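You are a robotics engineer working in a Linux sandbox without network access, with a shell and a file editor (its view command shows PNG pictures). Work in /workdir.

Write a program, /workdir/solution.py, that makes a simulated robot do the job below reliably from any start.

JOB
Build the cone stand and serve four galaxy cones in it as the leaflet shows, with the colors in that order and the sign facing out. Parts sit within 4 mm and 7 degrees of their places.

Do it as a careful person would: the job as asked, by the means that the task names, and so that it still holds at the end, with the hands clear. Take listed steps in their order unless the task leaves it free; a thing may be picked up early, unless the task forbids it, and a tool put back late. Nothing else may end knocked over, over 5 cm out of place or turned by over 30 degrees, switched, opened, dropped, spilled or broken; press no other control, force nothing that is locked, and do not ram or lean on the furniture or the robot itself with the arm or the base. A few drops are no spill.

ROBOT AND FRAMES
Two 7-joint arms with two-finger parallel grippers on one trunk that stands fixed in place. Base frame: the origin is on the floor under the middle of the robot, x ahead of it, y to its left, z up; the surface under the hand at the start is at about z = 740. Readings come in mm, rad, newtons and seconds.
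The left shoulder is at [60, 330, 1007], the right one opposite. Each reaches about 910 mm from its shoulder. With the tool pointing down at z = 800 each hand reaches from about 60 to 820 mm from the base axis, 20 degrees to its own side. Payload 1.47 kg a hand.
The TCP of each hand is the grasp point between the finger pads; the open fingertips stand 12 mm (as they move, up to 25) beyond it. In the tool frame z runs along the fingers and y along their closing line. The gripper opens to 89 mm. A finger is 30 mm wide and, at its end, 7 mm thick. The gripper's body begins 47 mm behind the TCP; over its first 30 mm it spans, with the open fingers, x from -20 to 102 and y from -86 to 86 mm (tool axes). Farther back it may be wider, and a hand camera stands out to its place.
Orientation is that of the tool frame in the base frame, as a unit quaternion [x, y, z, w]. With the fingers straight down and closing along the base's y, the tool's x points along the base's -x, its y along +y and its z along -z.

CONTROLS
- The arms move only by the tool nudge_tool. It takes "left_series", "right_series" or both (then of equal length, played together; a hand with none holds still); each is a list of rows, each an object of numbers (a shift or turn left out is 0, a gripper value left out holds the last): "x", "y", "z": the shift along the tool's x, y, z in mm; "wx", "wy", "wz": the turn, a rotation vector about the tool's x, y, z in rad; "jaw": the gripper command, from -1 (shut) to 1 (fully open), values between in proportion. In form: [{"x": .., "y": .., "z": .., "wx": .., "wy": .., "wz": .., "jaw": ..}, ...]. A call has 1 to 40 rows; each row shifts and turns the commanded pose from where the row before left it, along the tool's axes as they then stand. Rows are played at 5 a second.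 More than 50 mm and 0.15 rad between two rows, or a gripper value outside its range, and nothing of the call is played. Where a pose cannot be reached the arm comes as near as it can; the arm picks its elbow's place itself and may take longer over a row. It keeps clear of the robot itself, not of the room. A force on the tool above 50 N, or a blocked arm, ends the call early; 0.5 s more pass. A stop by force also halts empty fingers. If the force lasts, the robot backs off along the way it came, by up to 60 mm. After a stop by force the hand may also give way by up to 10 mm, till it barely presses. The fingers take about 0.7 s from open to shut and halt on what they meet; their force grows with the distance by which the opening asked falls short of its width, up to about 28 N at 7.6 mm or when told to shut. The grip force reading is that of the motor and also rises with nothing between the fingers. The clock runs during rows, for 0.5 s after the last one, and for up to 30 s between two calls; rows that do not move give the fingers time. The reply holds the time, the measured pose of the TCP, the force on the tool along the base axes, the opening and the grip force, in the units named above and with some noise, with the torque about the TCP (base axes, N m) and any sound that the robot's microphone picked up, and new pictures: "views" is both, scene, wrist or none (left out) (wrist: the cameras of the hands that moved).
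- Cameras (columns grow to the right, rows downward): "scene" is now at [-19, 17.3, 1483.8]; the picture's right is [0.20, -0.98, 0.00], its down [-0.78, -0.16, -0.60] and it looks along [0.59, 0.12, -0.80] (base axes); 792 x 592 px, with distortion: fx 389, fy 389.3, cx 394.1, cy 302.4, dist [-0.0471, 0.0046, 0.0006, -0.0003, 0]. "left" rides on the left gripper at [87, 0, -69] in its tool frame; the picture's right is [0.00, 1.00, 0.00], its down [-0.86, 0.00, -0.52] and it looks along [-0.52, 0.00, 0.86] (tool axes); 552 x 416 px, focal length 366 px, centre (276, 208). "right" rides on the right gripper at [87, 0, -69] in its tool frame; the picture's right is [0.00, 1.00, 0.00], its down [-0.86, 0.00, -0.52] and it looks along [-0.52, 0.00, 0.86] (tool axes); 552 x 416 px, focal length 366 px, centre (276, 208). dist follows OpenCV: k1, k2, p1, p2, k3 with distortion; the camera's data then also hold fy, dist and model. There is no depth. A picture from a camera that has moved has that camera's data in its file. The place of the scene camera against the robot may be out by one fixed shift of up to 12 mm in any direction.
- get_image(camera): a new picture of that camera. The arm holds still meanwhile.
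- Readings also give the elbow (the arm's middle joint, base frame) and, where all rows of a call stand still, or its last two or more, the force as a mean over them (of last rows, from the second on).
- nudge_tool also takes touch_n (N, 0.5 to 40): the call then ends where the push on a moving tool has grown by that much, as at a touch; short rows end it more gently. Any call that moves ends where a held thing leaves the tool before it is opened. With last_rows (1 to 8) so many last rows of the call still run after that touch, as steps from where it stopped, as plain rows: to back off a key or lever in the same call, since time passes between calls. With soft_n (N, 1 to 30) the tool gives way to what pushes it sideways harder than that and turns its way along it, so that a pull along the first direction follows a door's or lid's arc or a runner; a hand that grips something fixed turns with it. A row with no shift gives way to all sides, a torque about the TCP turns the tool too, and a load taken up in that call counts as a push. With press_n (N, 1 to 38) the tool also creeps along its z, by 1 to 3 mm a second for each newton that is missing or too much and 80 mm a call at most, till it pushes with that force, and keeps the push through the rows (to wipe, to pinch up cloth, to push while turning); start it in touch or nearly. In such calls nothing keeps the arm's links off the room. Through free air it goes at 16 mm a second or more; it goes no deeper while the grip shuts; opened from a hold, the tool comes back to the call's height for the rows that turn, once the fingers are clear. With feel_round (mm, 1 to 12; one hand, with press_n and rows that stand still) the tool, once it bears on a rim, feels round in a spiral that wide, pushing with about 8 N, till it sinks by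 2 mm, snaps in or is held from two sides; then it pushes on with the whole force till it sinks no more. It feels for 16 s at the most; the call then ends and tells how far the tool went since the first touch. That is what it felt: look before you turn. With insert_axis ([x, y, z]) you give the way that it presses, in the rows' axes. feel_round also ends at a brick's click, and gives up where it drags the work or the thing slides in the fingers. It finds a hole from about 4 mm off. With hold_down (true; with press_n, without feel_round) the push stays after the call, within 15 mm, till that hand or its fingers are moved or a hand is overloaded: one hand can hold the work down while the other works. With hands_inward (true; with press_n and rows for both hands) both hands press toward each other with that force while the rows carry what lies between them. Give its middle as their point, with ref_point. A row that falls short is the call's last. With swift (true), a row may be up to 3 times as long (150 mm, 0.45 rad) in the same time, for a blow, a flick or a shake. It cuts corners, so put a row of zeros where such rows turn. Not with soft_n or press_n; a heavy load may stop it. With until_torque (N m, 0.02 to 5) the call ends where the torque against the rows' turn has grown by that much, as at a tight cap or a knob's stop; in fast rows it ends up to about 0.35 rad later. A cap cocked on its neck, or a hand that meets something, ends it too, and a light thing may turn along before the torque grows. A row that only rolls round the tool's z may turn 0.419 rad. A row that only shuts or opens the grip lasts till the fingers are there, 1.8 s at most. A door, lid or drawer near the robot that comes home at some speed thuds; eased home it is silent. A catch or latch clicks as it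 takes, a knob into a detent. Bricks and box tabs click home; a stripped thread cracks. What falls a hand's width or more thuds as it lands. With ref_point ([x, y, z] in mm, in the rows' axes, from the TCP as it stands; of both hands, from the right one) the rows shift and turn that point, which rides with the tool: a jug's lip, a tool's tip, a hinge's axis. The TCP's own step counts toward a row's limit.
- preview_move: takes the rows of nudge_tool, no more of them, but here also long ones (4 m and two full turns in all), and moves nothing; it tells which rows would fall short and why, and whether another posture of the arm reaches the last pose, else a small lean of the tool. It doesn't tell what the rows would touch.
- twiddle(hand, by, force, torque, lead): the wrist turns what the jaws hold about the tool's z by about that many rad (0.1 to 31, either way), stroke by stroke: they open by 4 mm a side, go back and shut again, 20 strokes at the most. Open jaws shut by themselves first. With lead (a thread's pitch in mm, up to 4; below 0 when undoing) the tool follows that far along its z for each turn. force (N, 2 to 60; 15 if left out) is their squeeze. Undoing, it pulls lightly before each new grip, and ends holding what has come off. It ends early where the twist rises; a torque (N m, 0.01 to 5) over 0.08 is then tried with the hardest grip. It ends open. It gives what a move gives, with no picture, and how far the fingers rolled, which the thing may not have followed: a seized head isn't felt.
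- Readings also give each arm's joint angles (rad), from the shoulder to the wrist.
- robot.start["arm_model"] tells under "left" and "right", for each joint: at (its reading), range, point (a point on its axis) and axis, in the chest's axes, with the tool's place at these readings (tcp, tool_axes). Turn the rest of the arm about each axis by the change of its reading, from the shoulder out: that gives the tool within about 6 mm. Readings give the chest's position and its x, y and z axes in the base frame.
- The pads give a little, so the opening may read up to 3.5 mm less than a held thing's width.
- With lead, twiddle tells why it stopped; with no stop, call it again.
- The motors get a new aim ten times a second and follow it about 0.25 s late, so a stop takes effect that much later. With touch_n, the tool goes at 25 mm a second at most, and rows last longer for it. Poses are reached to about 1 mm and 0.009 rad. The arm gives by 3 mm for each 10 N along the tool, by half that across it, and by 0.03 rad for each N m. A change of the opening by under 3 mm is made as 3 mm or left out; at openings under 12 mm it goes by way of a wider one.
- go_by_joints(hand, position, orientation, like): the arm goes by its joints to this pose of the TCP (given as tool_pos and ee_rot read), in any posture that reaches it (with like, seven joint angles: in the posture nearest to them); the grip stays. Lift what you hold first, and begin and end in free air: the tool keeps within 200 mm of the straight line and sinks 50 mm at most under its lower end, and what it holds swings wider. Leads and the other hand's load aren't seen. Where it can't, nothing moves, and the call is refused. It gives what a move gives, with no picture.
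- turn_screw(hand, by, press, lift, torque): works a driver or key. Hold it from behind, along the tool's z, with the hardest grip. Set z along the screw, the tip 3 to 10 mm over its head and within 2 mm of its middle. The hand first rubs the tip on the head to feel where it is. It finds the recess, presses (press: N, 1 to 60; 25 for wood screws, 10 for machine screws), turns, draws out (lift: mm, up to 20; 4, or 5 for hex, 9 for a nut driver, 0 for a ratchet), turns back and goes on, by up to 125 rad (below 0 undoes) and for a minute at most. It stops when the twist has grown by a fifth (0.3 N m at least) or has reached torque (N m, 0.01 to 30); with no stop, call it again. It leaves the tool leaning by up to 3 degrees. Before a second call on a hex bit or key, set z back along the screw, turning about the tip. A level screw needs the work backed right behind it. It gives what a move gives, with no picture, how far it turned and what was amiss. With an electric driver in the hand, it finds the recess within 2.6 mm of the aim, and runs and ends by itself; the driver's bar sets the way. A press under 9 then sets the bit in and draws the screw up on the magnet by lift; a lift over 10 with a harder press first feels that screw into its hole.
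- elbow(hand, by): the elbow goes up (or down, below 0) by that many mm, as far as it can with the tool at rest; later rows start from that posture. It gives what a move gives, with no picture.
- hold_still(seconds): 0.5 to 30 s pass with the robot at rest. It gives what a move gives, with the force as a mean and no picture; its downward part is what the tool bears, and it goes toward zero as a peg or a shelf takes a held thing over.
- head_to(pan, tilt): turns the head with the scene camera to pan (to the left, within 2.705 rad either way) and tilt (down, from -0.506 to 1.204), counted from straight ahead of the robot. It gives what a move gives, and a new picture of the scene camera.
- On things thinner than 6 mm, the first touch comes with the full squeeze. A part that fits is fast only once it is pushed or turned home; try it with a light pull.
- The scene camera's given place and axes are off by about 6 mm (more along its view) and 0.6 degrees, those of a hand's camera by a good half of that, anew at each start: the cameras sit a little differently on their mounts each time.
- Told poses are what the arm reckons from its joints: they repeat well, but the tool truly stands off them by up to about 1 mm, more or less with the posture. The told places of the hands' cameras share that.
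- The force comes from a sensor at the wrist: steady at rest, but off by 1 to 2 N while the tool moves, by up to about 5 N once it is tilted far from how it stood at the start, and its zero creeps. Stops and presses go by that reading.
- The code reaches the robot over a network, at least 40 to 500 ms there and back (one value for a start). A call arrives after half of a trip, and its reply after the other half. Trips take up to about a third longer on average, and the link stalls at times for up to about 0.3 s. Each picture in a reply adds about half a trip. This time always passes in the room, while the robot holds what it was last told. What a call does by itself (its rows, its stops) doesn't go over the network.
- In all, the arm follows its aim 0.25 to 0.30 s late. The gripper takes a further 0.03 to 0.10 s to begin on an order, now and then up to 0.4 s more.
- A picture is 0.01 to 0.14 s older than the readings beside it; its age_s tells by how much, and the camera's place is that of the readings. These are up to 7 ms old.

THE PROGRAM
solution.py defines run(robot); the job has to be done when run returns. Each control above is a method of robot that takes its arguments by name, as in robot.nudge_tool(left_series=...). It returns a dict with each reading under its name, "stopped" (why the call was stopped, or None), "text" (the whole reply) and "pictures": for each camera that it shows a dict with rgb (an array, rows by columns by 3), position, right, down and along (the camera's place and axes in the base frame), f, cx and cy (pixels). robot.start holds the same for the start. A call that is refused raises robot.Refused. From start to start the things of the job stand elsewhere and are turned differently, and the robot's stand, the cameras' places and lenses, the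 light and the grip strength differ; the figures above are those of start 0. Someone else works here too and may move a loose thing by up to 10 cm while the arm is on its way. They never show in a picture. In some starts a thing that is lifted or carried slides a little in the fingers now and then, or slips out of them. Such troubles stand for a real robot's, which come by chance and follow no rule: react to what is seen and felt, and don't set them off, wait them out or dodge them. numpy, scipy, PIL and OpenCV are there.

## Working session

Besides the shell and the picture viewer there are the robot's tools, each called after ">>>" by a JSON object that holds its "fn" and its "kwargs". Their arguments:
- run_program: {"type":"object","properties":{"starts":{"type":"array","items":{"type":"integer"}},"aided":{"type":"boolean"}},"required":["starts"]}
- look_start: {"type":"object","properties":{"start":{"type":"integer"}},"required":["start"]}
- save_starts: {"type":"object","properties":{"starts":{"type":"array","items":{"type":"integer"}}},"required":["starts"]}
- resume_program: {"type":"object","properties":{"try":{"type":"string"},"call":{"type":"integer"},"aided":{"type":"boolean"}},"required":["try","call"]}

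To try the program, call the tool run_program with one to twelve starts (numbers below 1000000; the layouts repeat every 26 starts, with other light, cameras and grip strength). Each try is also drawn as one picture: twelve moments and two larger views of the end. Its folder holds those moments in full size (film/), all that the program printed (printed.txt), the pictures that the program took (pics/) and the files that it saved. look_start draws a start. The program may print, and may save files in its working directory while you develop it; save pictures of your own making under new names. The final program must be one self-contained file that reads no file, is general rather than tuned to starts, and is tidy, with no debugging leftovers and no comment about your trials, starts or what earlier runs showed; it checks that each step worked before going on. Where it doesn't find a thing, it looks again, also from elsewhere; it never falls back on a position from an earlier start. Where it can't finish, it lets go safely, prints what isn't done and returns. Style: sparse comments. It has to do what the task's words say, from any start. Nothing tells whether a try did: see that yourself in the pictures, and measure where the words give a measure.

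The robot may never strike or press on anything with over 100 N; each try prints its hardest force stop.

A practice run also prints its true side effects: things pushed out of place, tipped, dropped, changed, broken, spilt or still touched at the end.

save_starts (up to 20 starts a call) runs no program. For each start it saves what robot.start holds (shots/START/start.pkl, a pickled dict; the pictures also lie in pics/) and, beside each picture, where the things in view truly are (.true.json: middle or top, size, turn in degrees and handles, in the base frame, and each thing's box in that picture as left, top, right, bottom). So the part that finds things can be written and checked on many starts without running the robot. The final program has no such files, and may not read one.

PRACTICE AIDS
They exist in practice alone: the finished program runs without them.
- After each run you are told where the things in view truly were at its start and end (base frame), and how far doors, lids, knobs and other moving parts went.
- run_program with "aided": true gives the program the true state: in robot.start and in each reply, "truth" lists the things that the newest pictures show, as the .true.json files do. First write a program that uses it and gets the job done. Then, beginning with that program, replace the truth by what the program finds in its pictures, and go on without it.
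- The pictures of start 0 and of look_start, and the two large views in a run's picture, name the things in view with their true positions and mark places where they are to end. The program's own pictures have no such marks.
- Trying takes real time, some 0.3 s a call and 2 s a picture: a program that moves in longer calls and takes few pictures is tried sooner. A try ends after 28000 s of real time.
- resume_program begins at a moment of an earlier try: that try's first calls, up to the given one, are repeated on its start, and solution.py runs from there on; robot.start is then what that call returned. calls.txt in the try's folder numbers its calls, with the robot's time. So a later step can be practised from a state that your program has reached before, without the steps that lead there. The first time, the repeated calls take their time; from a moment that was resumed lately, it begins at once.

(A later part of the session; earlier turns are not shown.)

View /workdir/view/m0.png

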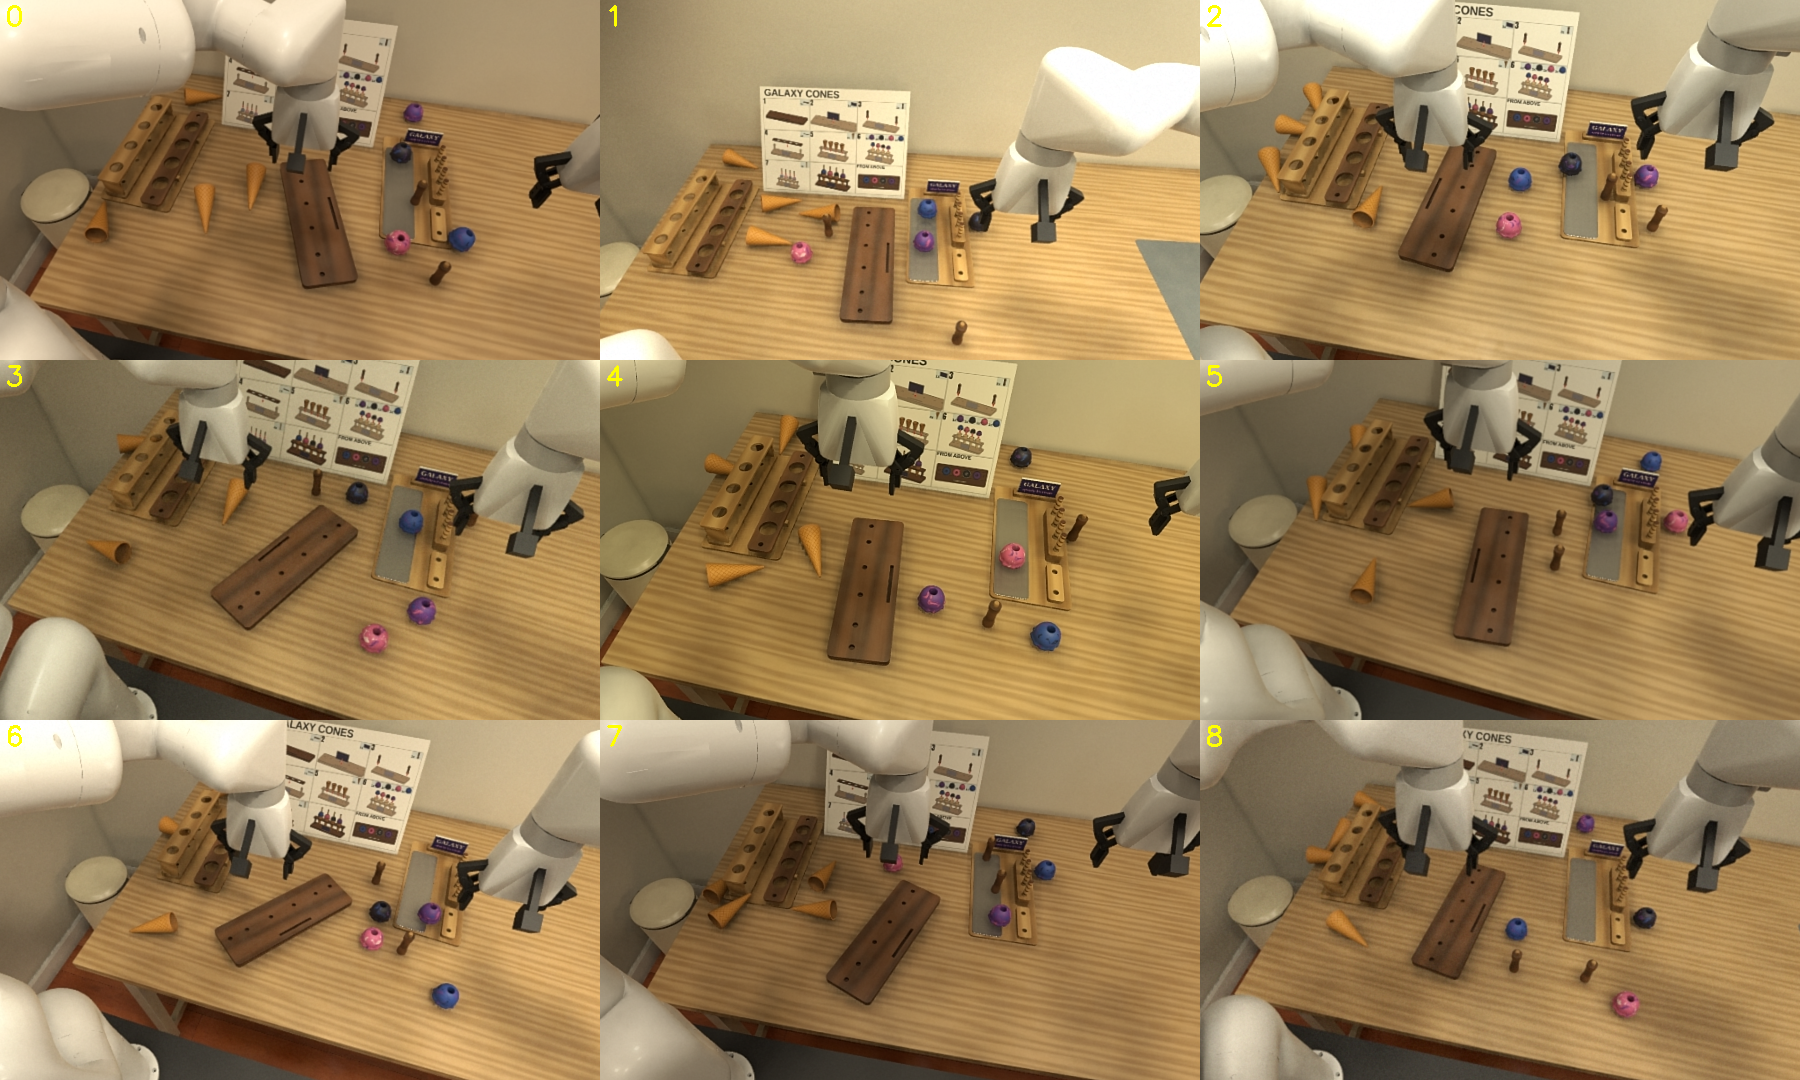

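View /workdir/view/m1.png

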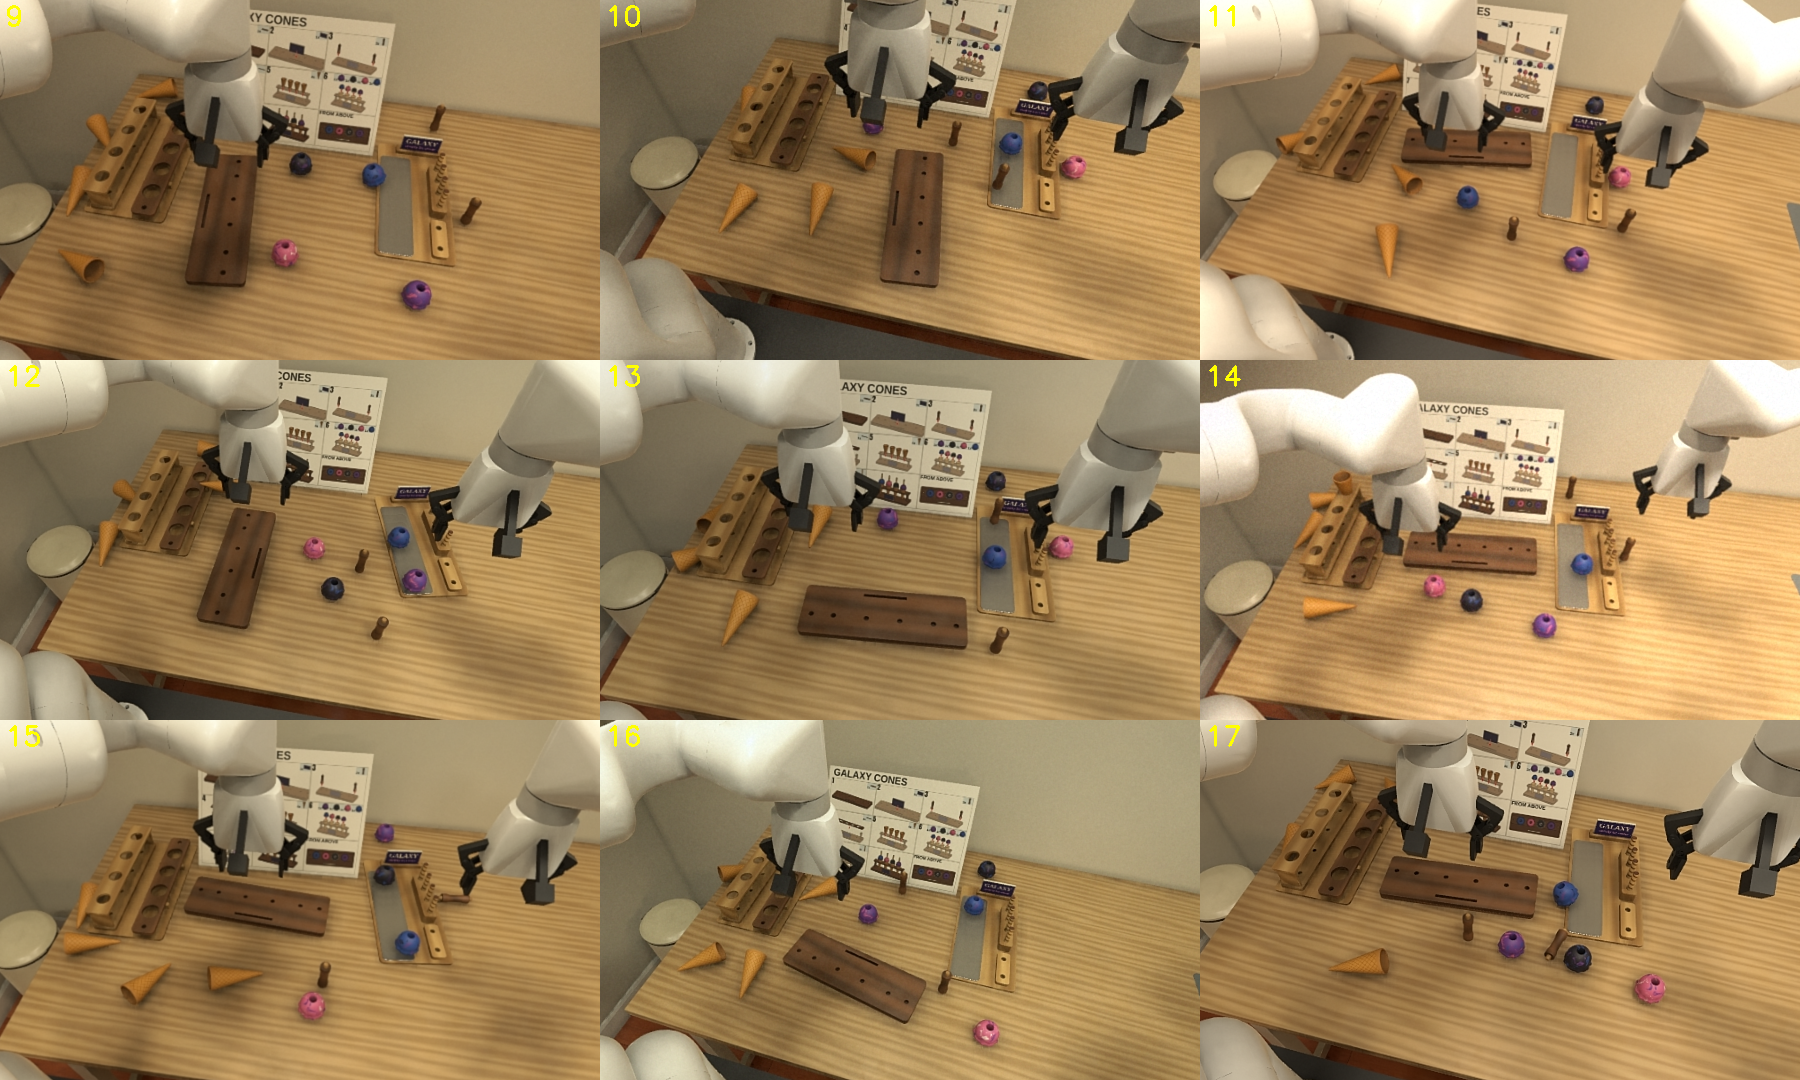

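View /workdir/view/m2.png

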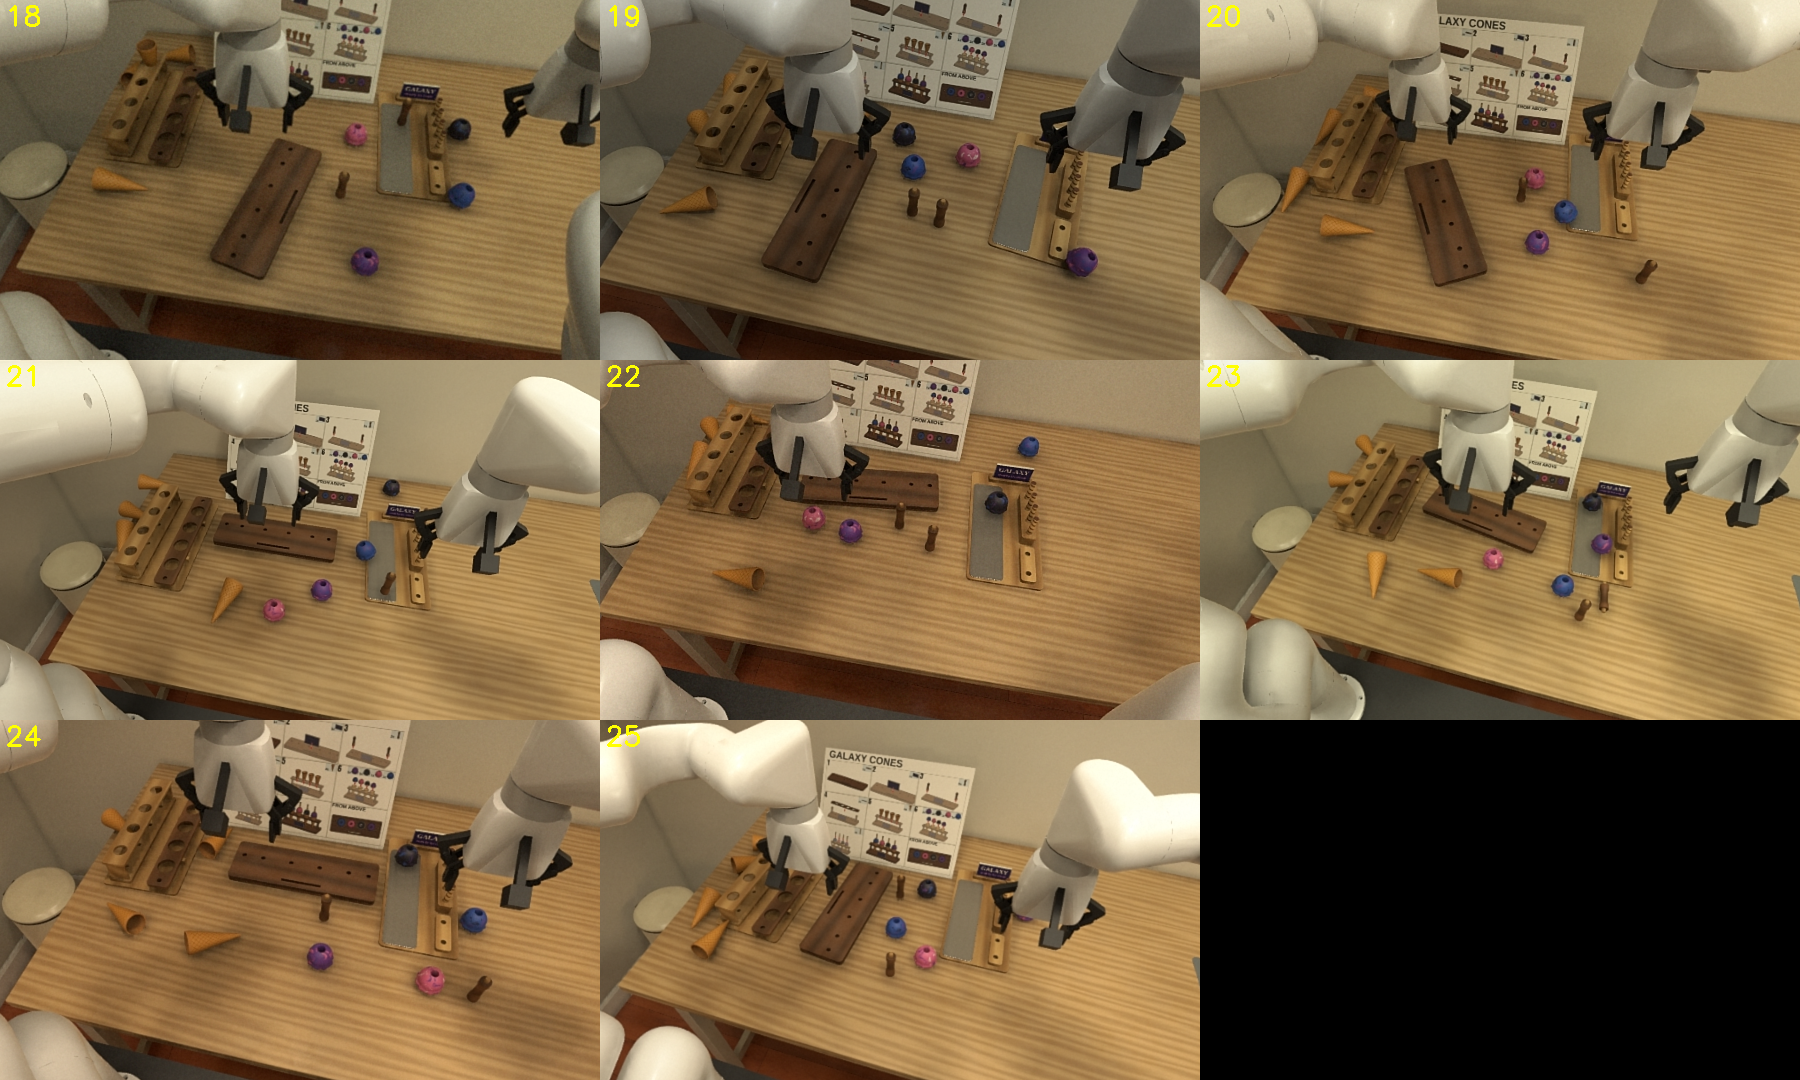

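```bash
cd /workdir; cat > dev/xlib.py <<'E'
import numpy as np, pickle, json
from scipy.spatial.transform import Rotation as Rot
def unit(v): v=np.asarray(v,float); return v/np.linalg.norm(v)
def frame(z,x):
    z=unit(z); x=np.asarray(x,float); x=unit(x-z*(x@z)); return np.c_[x,np.cross(z,x),z]
CAMP=np.array([87,0,-69.]); CAMA=unit([-0.517,0,0.856])
class X:
    def __init__(s,robot):
        s.r=robot; s.last=robot.start; s.log=[]
    def pose(s,h):
        return np.array(s.last[h+'_tool_pos']),Rot.from_quat(s.last[h+'_ee_rot']).as_matrix()
    def upd(s,r):
        s.last={**s.last,**r}; s.log.append(r); return r
    def move(s,h,p,R=None,jaw=None,step=40,views='none',**kw):
        p0,R0=s.pose(h); R=R0 if R is None else R; p=np.array(p,float)
        rv=Rot.from_matrix(R0.T@R).as_rotvec()
        n=int(max(1,np.ceil(np.linalg.norm(p-p0)/step),np.ceil(np.linalg.norm(rv)/0.14)))
        rows=[]
        for i in range(n):
            Ri=R0@Rot.from_rotvec(rv*i/n).as_matrix()
            d=Ri.T@(p-p0)/n; w=rv/n
            row=dict(x=d[0],y=d[1],z=d[2],wx=w[0],wy=w[1],wz=w[2])
            if jaw is not None: row['jaw']=jaw
            rows.append({k:float(v) for k,v in row.items()})
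        while rows:
            r=s.upd(s.r.nudge_tool(**{h+'_series':rows[:40]},views=views if len(rows)<=40 else 'none',**kw)); rows=rows[40:]
        p1,R1=s.pose(h)
        print('move',h,p.round(1),'err',(p1-p).round(1),round(np.degrees(Rot.from_matrix(R1.T@R).magnitude()),2),r['stopped'],'t',r['clock'],np.round(r[h+'_joint angles'],2))
        return r
    def look(s,h,target,along,dist,xhint,**kw):
        a=unit(along); xh=np.asarray(xhint,float); up=unit(xh-a*(xh@a))
        z=a*0.856+up*0.517; x=-a*0.517+up*0.856
        R=frame(z,x); p=np.array(target)-a*dist-R@CAMP
        s.move(h,p,R,**kw)
        return s.upd(s.r.get_image(camera=h))
    def save(s,name='log.pkl'):
        pickle.dump(s.log,open(name,'wb'))
E
cat dev/xlib.py > solution.py; cat >> solution.py <<'E'
def run(robot):
    x=X(robot)
    D=frame([0,0,-1],[-1,0,0])
    x.move('right',[420,-350,1100],D)
    x.move('left',[444,400,1100],D)
    r=x.look('left',[860,200,860],[1,0,-0.45],420,[0,0,-1]); print(r['text'])
    x.look('left',[860,280,900],[1,0,-0.45],260,[0,0,-1])
    x.look('left',[860,130,900],[1,0,-0.45],260,[0,0,-1])
    x.move('left',[444,400,1100],D)
    x.look('left',[630,520,760],[0.3,0,-1],380,[-1,0,0])
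    x.look('left',[545,71,760],[0.3,0,-1],380,[-1,0,0])
    x.move('left',[300,600,1100],D)
    x.look('right',[660,-130,760],[0.4,0,-1],380,[-1,0,0])
    x.move('right',[300,-500,1100],D)
    r=x.upd(robot.head_to(pan=0.2,tilt=0.85)); print(r['text'])
    x.save()
E
```

```text
(no output)
```

>>> {"fn": "run_program", "kwargs": {"starts": [1], "aided": true}}

```text
start 1: the program ran to its end; ended at 30 s after 18 calls; force stops 0; side effects: none; picture: runs/004_start1/film.png
truly, at the start (base frame, mm): cone stand base middle [545.0, 71.0, 749.0], turned 2.0 degrees; galaxy sign middle [797.0, -115.0, 772.0], turned -90.0 degrees; stand pillar middle [616.0, 189.0, 782.0], turned -87.0 degrees; stand pillar middle [350.0, -128.0, 782.0], turned -39.0 degrees; holed rail middle [623.0, 481.0, 764.0], turned -2.0 degrees; waffle cone middle [580.0, 335.0, 754.0], turned 179.0 degrees; blue ice cream ball middle [711.0, -70.0, 771.0], turned 153.0 degrees; wafer roll middle [616.0, -148.0, 783.0], turned -90.0 degrees; waffle cone middle [682.0, 232.0, 754.0], turned -4.0 degrees; pink ice cream ball middle [542.0, 245.0, 762.0], turned 168.0 degrees; wafer roll middle [652.0, -148.0, 783.0], turned -90.0 degrees; waffle cone middle [718.0, 342.0, 754.0], turned -157.0 degrees; black ice cream ball middle [682.0, -208.0, 762.0], turned -70.0 degrees; wafer roll middle [688.0, -148.0, 783.0], turned -90.0 degrees; waffle cone middle [885.0, 520.0, 754.0], turned 165.0 degrees; purple ice cream ball middle [596.0, -60.0, 771.0], turned 120.0 degrees
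truly, at the end (base frame, mm): cone stand base middle [545.0, 71.0, 749.0], turned 2.0 degrees; galaxy sign middle [797.0, -115.0, 772.0], turned -90.0 degrees; stand pillar middle [616.0, 189.0, 782.0], turned -87.0 degrees; stand pillar middle [350.0, -128.0, 782.0], turned -39.0 degrees; holed rail middle [623.0, 481.0, 764.0], turned -2.0 degrees; waffle cone middle [580.0, 335.0, 754.0], turned 179.0 degrees; blue ice cream ball middle [711.0, -70.0, 771.0], turned 153.0 degrees; wafer roll middle [616.0, -148.0, 783.0], turned -90.0 degrees; waffle cone middle [682.0, 232.0, 754.0], turned -4.0 degrees; pink ice cream ball middle [542.0, 245.0, 762.0], turned 168.0 degrees; wafer roll middle [652.0, -148.0, 783.0], turned -90.0 degrees; waffle cone middle [718.0, 342.0, 754.0], turned -157.0 degrees; black ice cream ball middle [682.0, -208.0, 762.0], turned -70.0 degrees; wafer roll middle [688.0, -148.0, 783.0], turned -90.0 degrees; waffle cone middle [885.0, 520.0, 754.0], turned 165.0 degrees; purple ice cream ball middle [596.0, -60.0, 771.0], turned 120.0 degrees
move right [ 420. -350. 1100.] err [-0.3 -0.4  0. ] 0.28 None t 1.7 [ 1.22 -0.74 -0.84  2.01 -0.52  1.66 -2.66]
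move left [ 444.  400. 1100.] err [ 0.5 -1.  -0.3] 0.28 None t 4.0 [-0.24 -0.29  0.05  1.96  0.01  1.47  2.95]
move left [ 587.8  200.  1025. ] err [-0.4  1.  -0.1] 0.52 None t 6.1 [-1.02 -0.42  1.23  2.24  0.5   0.5   3.06]
taken
move left [733.7 280.  999.4] err [-0.2 -0.8  2.3] 0.16 None t 8.2 [-2.12 -0.59  2.03  1.74  0.84  0.6   2.7 ]
move left [733.7 130.  999.4] err [ 0.8 -0.4 -0.9] 0.37 None t 10.3 [-1.93 -0.78  1.96  1.59  0.83  0.68  3.  ]
move left [ 444.  400. 1100.] err [ 0.  -0.3  0. ] 0.49 None t 13.4 [-1.32 -0.52  0.85  1.95  0.39  1.56  2.59]
move left [ 587.9  520.  1035.5] err [ 0.1  0.8 -0.1] 0.37 None t 15.2 [-0.74  0.68  0.78  1.02 -0.48  1.86  3.05]
move left [ 502.9   71.  1035.5] err [-2.6  0.1  0.6] 0.23 None t 18.6 [ 1.36  0.97 -1.68  1.33  0.98  2.05  3.06]
move left [ 300.  600. 1100.] err [ 1.   1.1 -0.2] 0.34 None t 22.6 [ 1.35  0.55 -2.45  2.02  0.34  1.56  1.96]
move right [ 593.5 -130.  1030.6] err [ 0.6  0.3 -1. ] 0.32 None t 24.9 [ 2.86 -0.73 -2.05  1.14 -0.53  1.74 -2.48]
move right [ 300. -500. 1100.] err [-0.4 -0.9 -0.5] 0.53 None t 28.4 [ 0.92 -1.18 -0.7   2.13 -0.71  1.97 -2.87]
clock: 29.7
left_tool_pos: [300.9, 600.5, 1098.7]
left_ee_rot: [0.001, 1.0, -0.001, -0.001]
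left_force: [-0.2, 0.1, -0.2]
left_torque: [-0.01, -0.03, 0.0]
left_finger_gap: 88.7
left_grip_force: 0.0
left_joint angles: [1.346, 0.548, -2.447, 2.026, 0.339, 1.559, 1.957]
left_elbow: [119.0, 222.0, 1278.0]
right_tool_pos: [300.1, -500.7, 1099.6]
right_ee_rot: [-0.003, 1.0, -0.002, 0.003]
right_force: [0.2, 0.0, 0.0]
right_torque: [0.0, 0.02, 0.0]
right_finger_gap: 88.7
right_grip_force: 0.0
right_joint angles: [0.918, -1.176, -0.7, 2.129, -0.709, 1.972, -2.869]
right_elbow: [-68.0, -553.2, 1157.1]
chest position: [-0.0, -0.1, 1007.1]
chest axes: [[1.0, 0.0, 0.0], [0.0, 1.0, 0.0], [0.0, 0.0, 1.0]]
head pan, tilt: [0.199, 0.848]
```

```bash
cd /workdir; ls -R runs/004_start1; cat runs/004_start1/calls.txt | cut -c1-200; python3 - <<'E'
import pickle,cv2,numpy as np
L=pickle.load(open('runs/004_start1/log.pkl','rb'))
ims=[p['rgb'] for r in L for c,p in r.get('pictures',{}).items()]
print(len(ims))
for i,im in enumerate(ims):
    if i<3: im=im[::-1,::-1]
    cv2.imwrite(f'view/e{i}.png',cv2.resize(im[...,::-1],None,fx=2.5,fy=2.5,interpolation=cv2.INTER_CUBIC))
print(L[-1].keys())
E
```

```text
runs/004_start1:
calls.txt
film
film.png
log.pkl
pics
printed.txt
solution.py

runs/004_start1/film:
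00_0s.png
01_6s.png
02_6s.png
03_13s.png
04_13s.png
05_19s.png
06_19s.png
07_25s.png
08_25s.png
09_30s.png
10_30s.png
11_30s.png

runs/004_start1/pics:
000_left.json
000_left.png
000_right.json
000_right.png
000_scene.json
000_scene.png
005_left.json
005_left.png
007_left.json
007_left.png
009_left.json
009_left.png
013_left.json
013_left.png
016_left.json
016_left.png
020_right.json
020_right.png
022_scene.json
022_scene.png
1 1.7 s nudge_tool
2 4.0 s nudge_tool
3 6.1 s nudge_tool
4 6.3 s get_image
5 8.2 s nudge_tool
6 8.3 s get_image
7 10.3 s nudge_tool
8 10.5 s get_image
9 13.4 s nudge_tool
10 15.2 s nudge_tool
11 15.4 s get_image
12 18.6 s nudge_tool
13 18.8 s get_image
14 22.6 s nudge_tool
15 24.9 s nudge_tool
16 25.1 s get_image
17 28.4 s nudge_tool
18 29.7 s head_to
7
dict_keys(['stopped', 'text', 'clock', 'left_tool_pos', 'left_ee_rot', 'left_force', 'left_torque', 'left_finger_gap', 'left_grip_force', 'left_joint angles', 'left_elbow', 'right_tool_pos', 'right_ee_rot', 'right_force', 'right_torque', 'right_finger_gap', 'right_grip_force', 'right_joint angles', 'right_elbow', 'chest position', 'chest axes', 'head pan, tilt', 'truth', 'pictures'])
```

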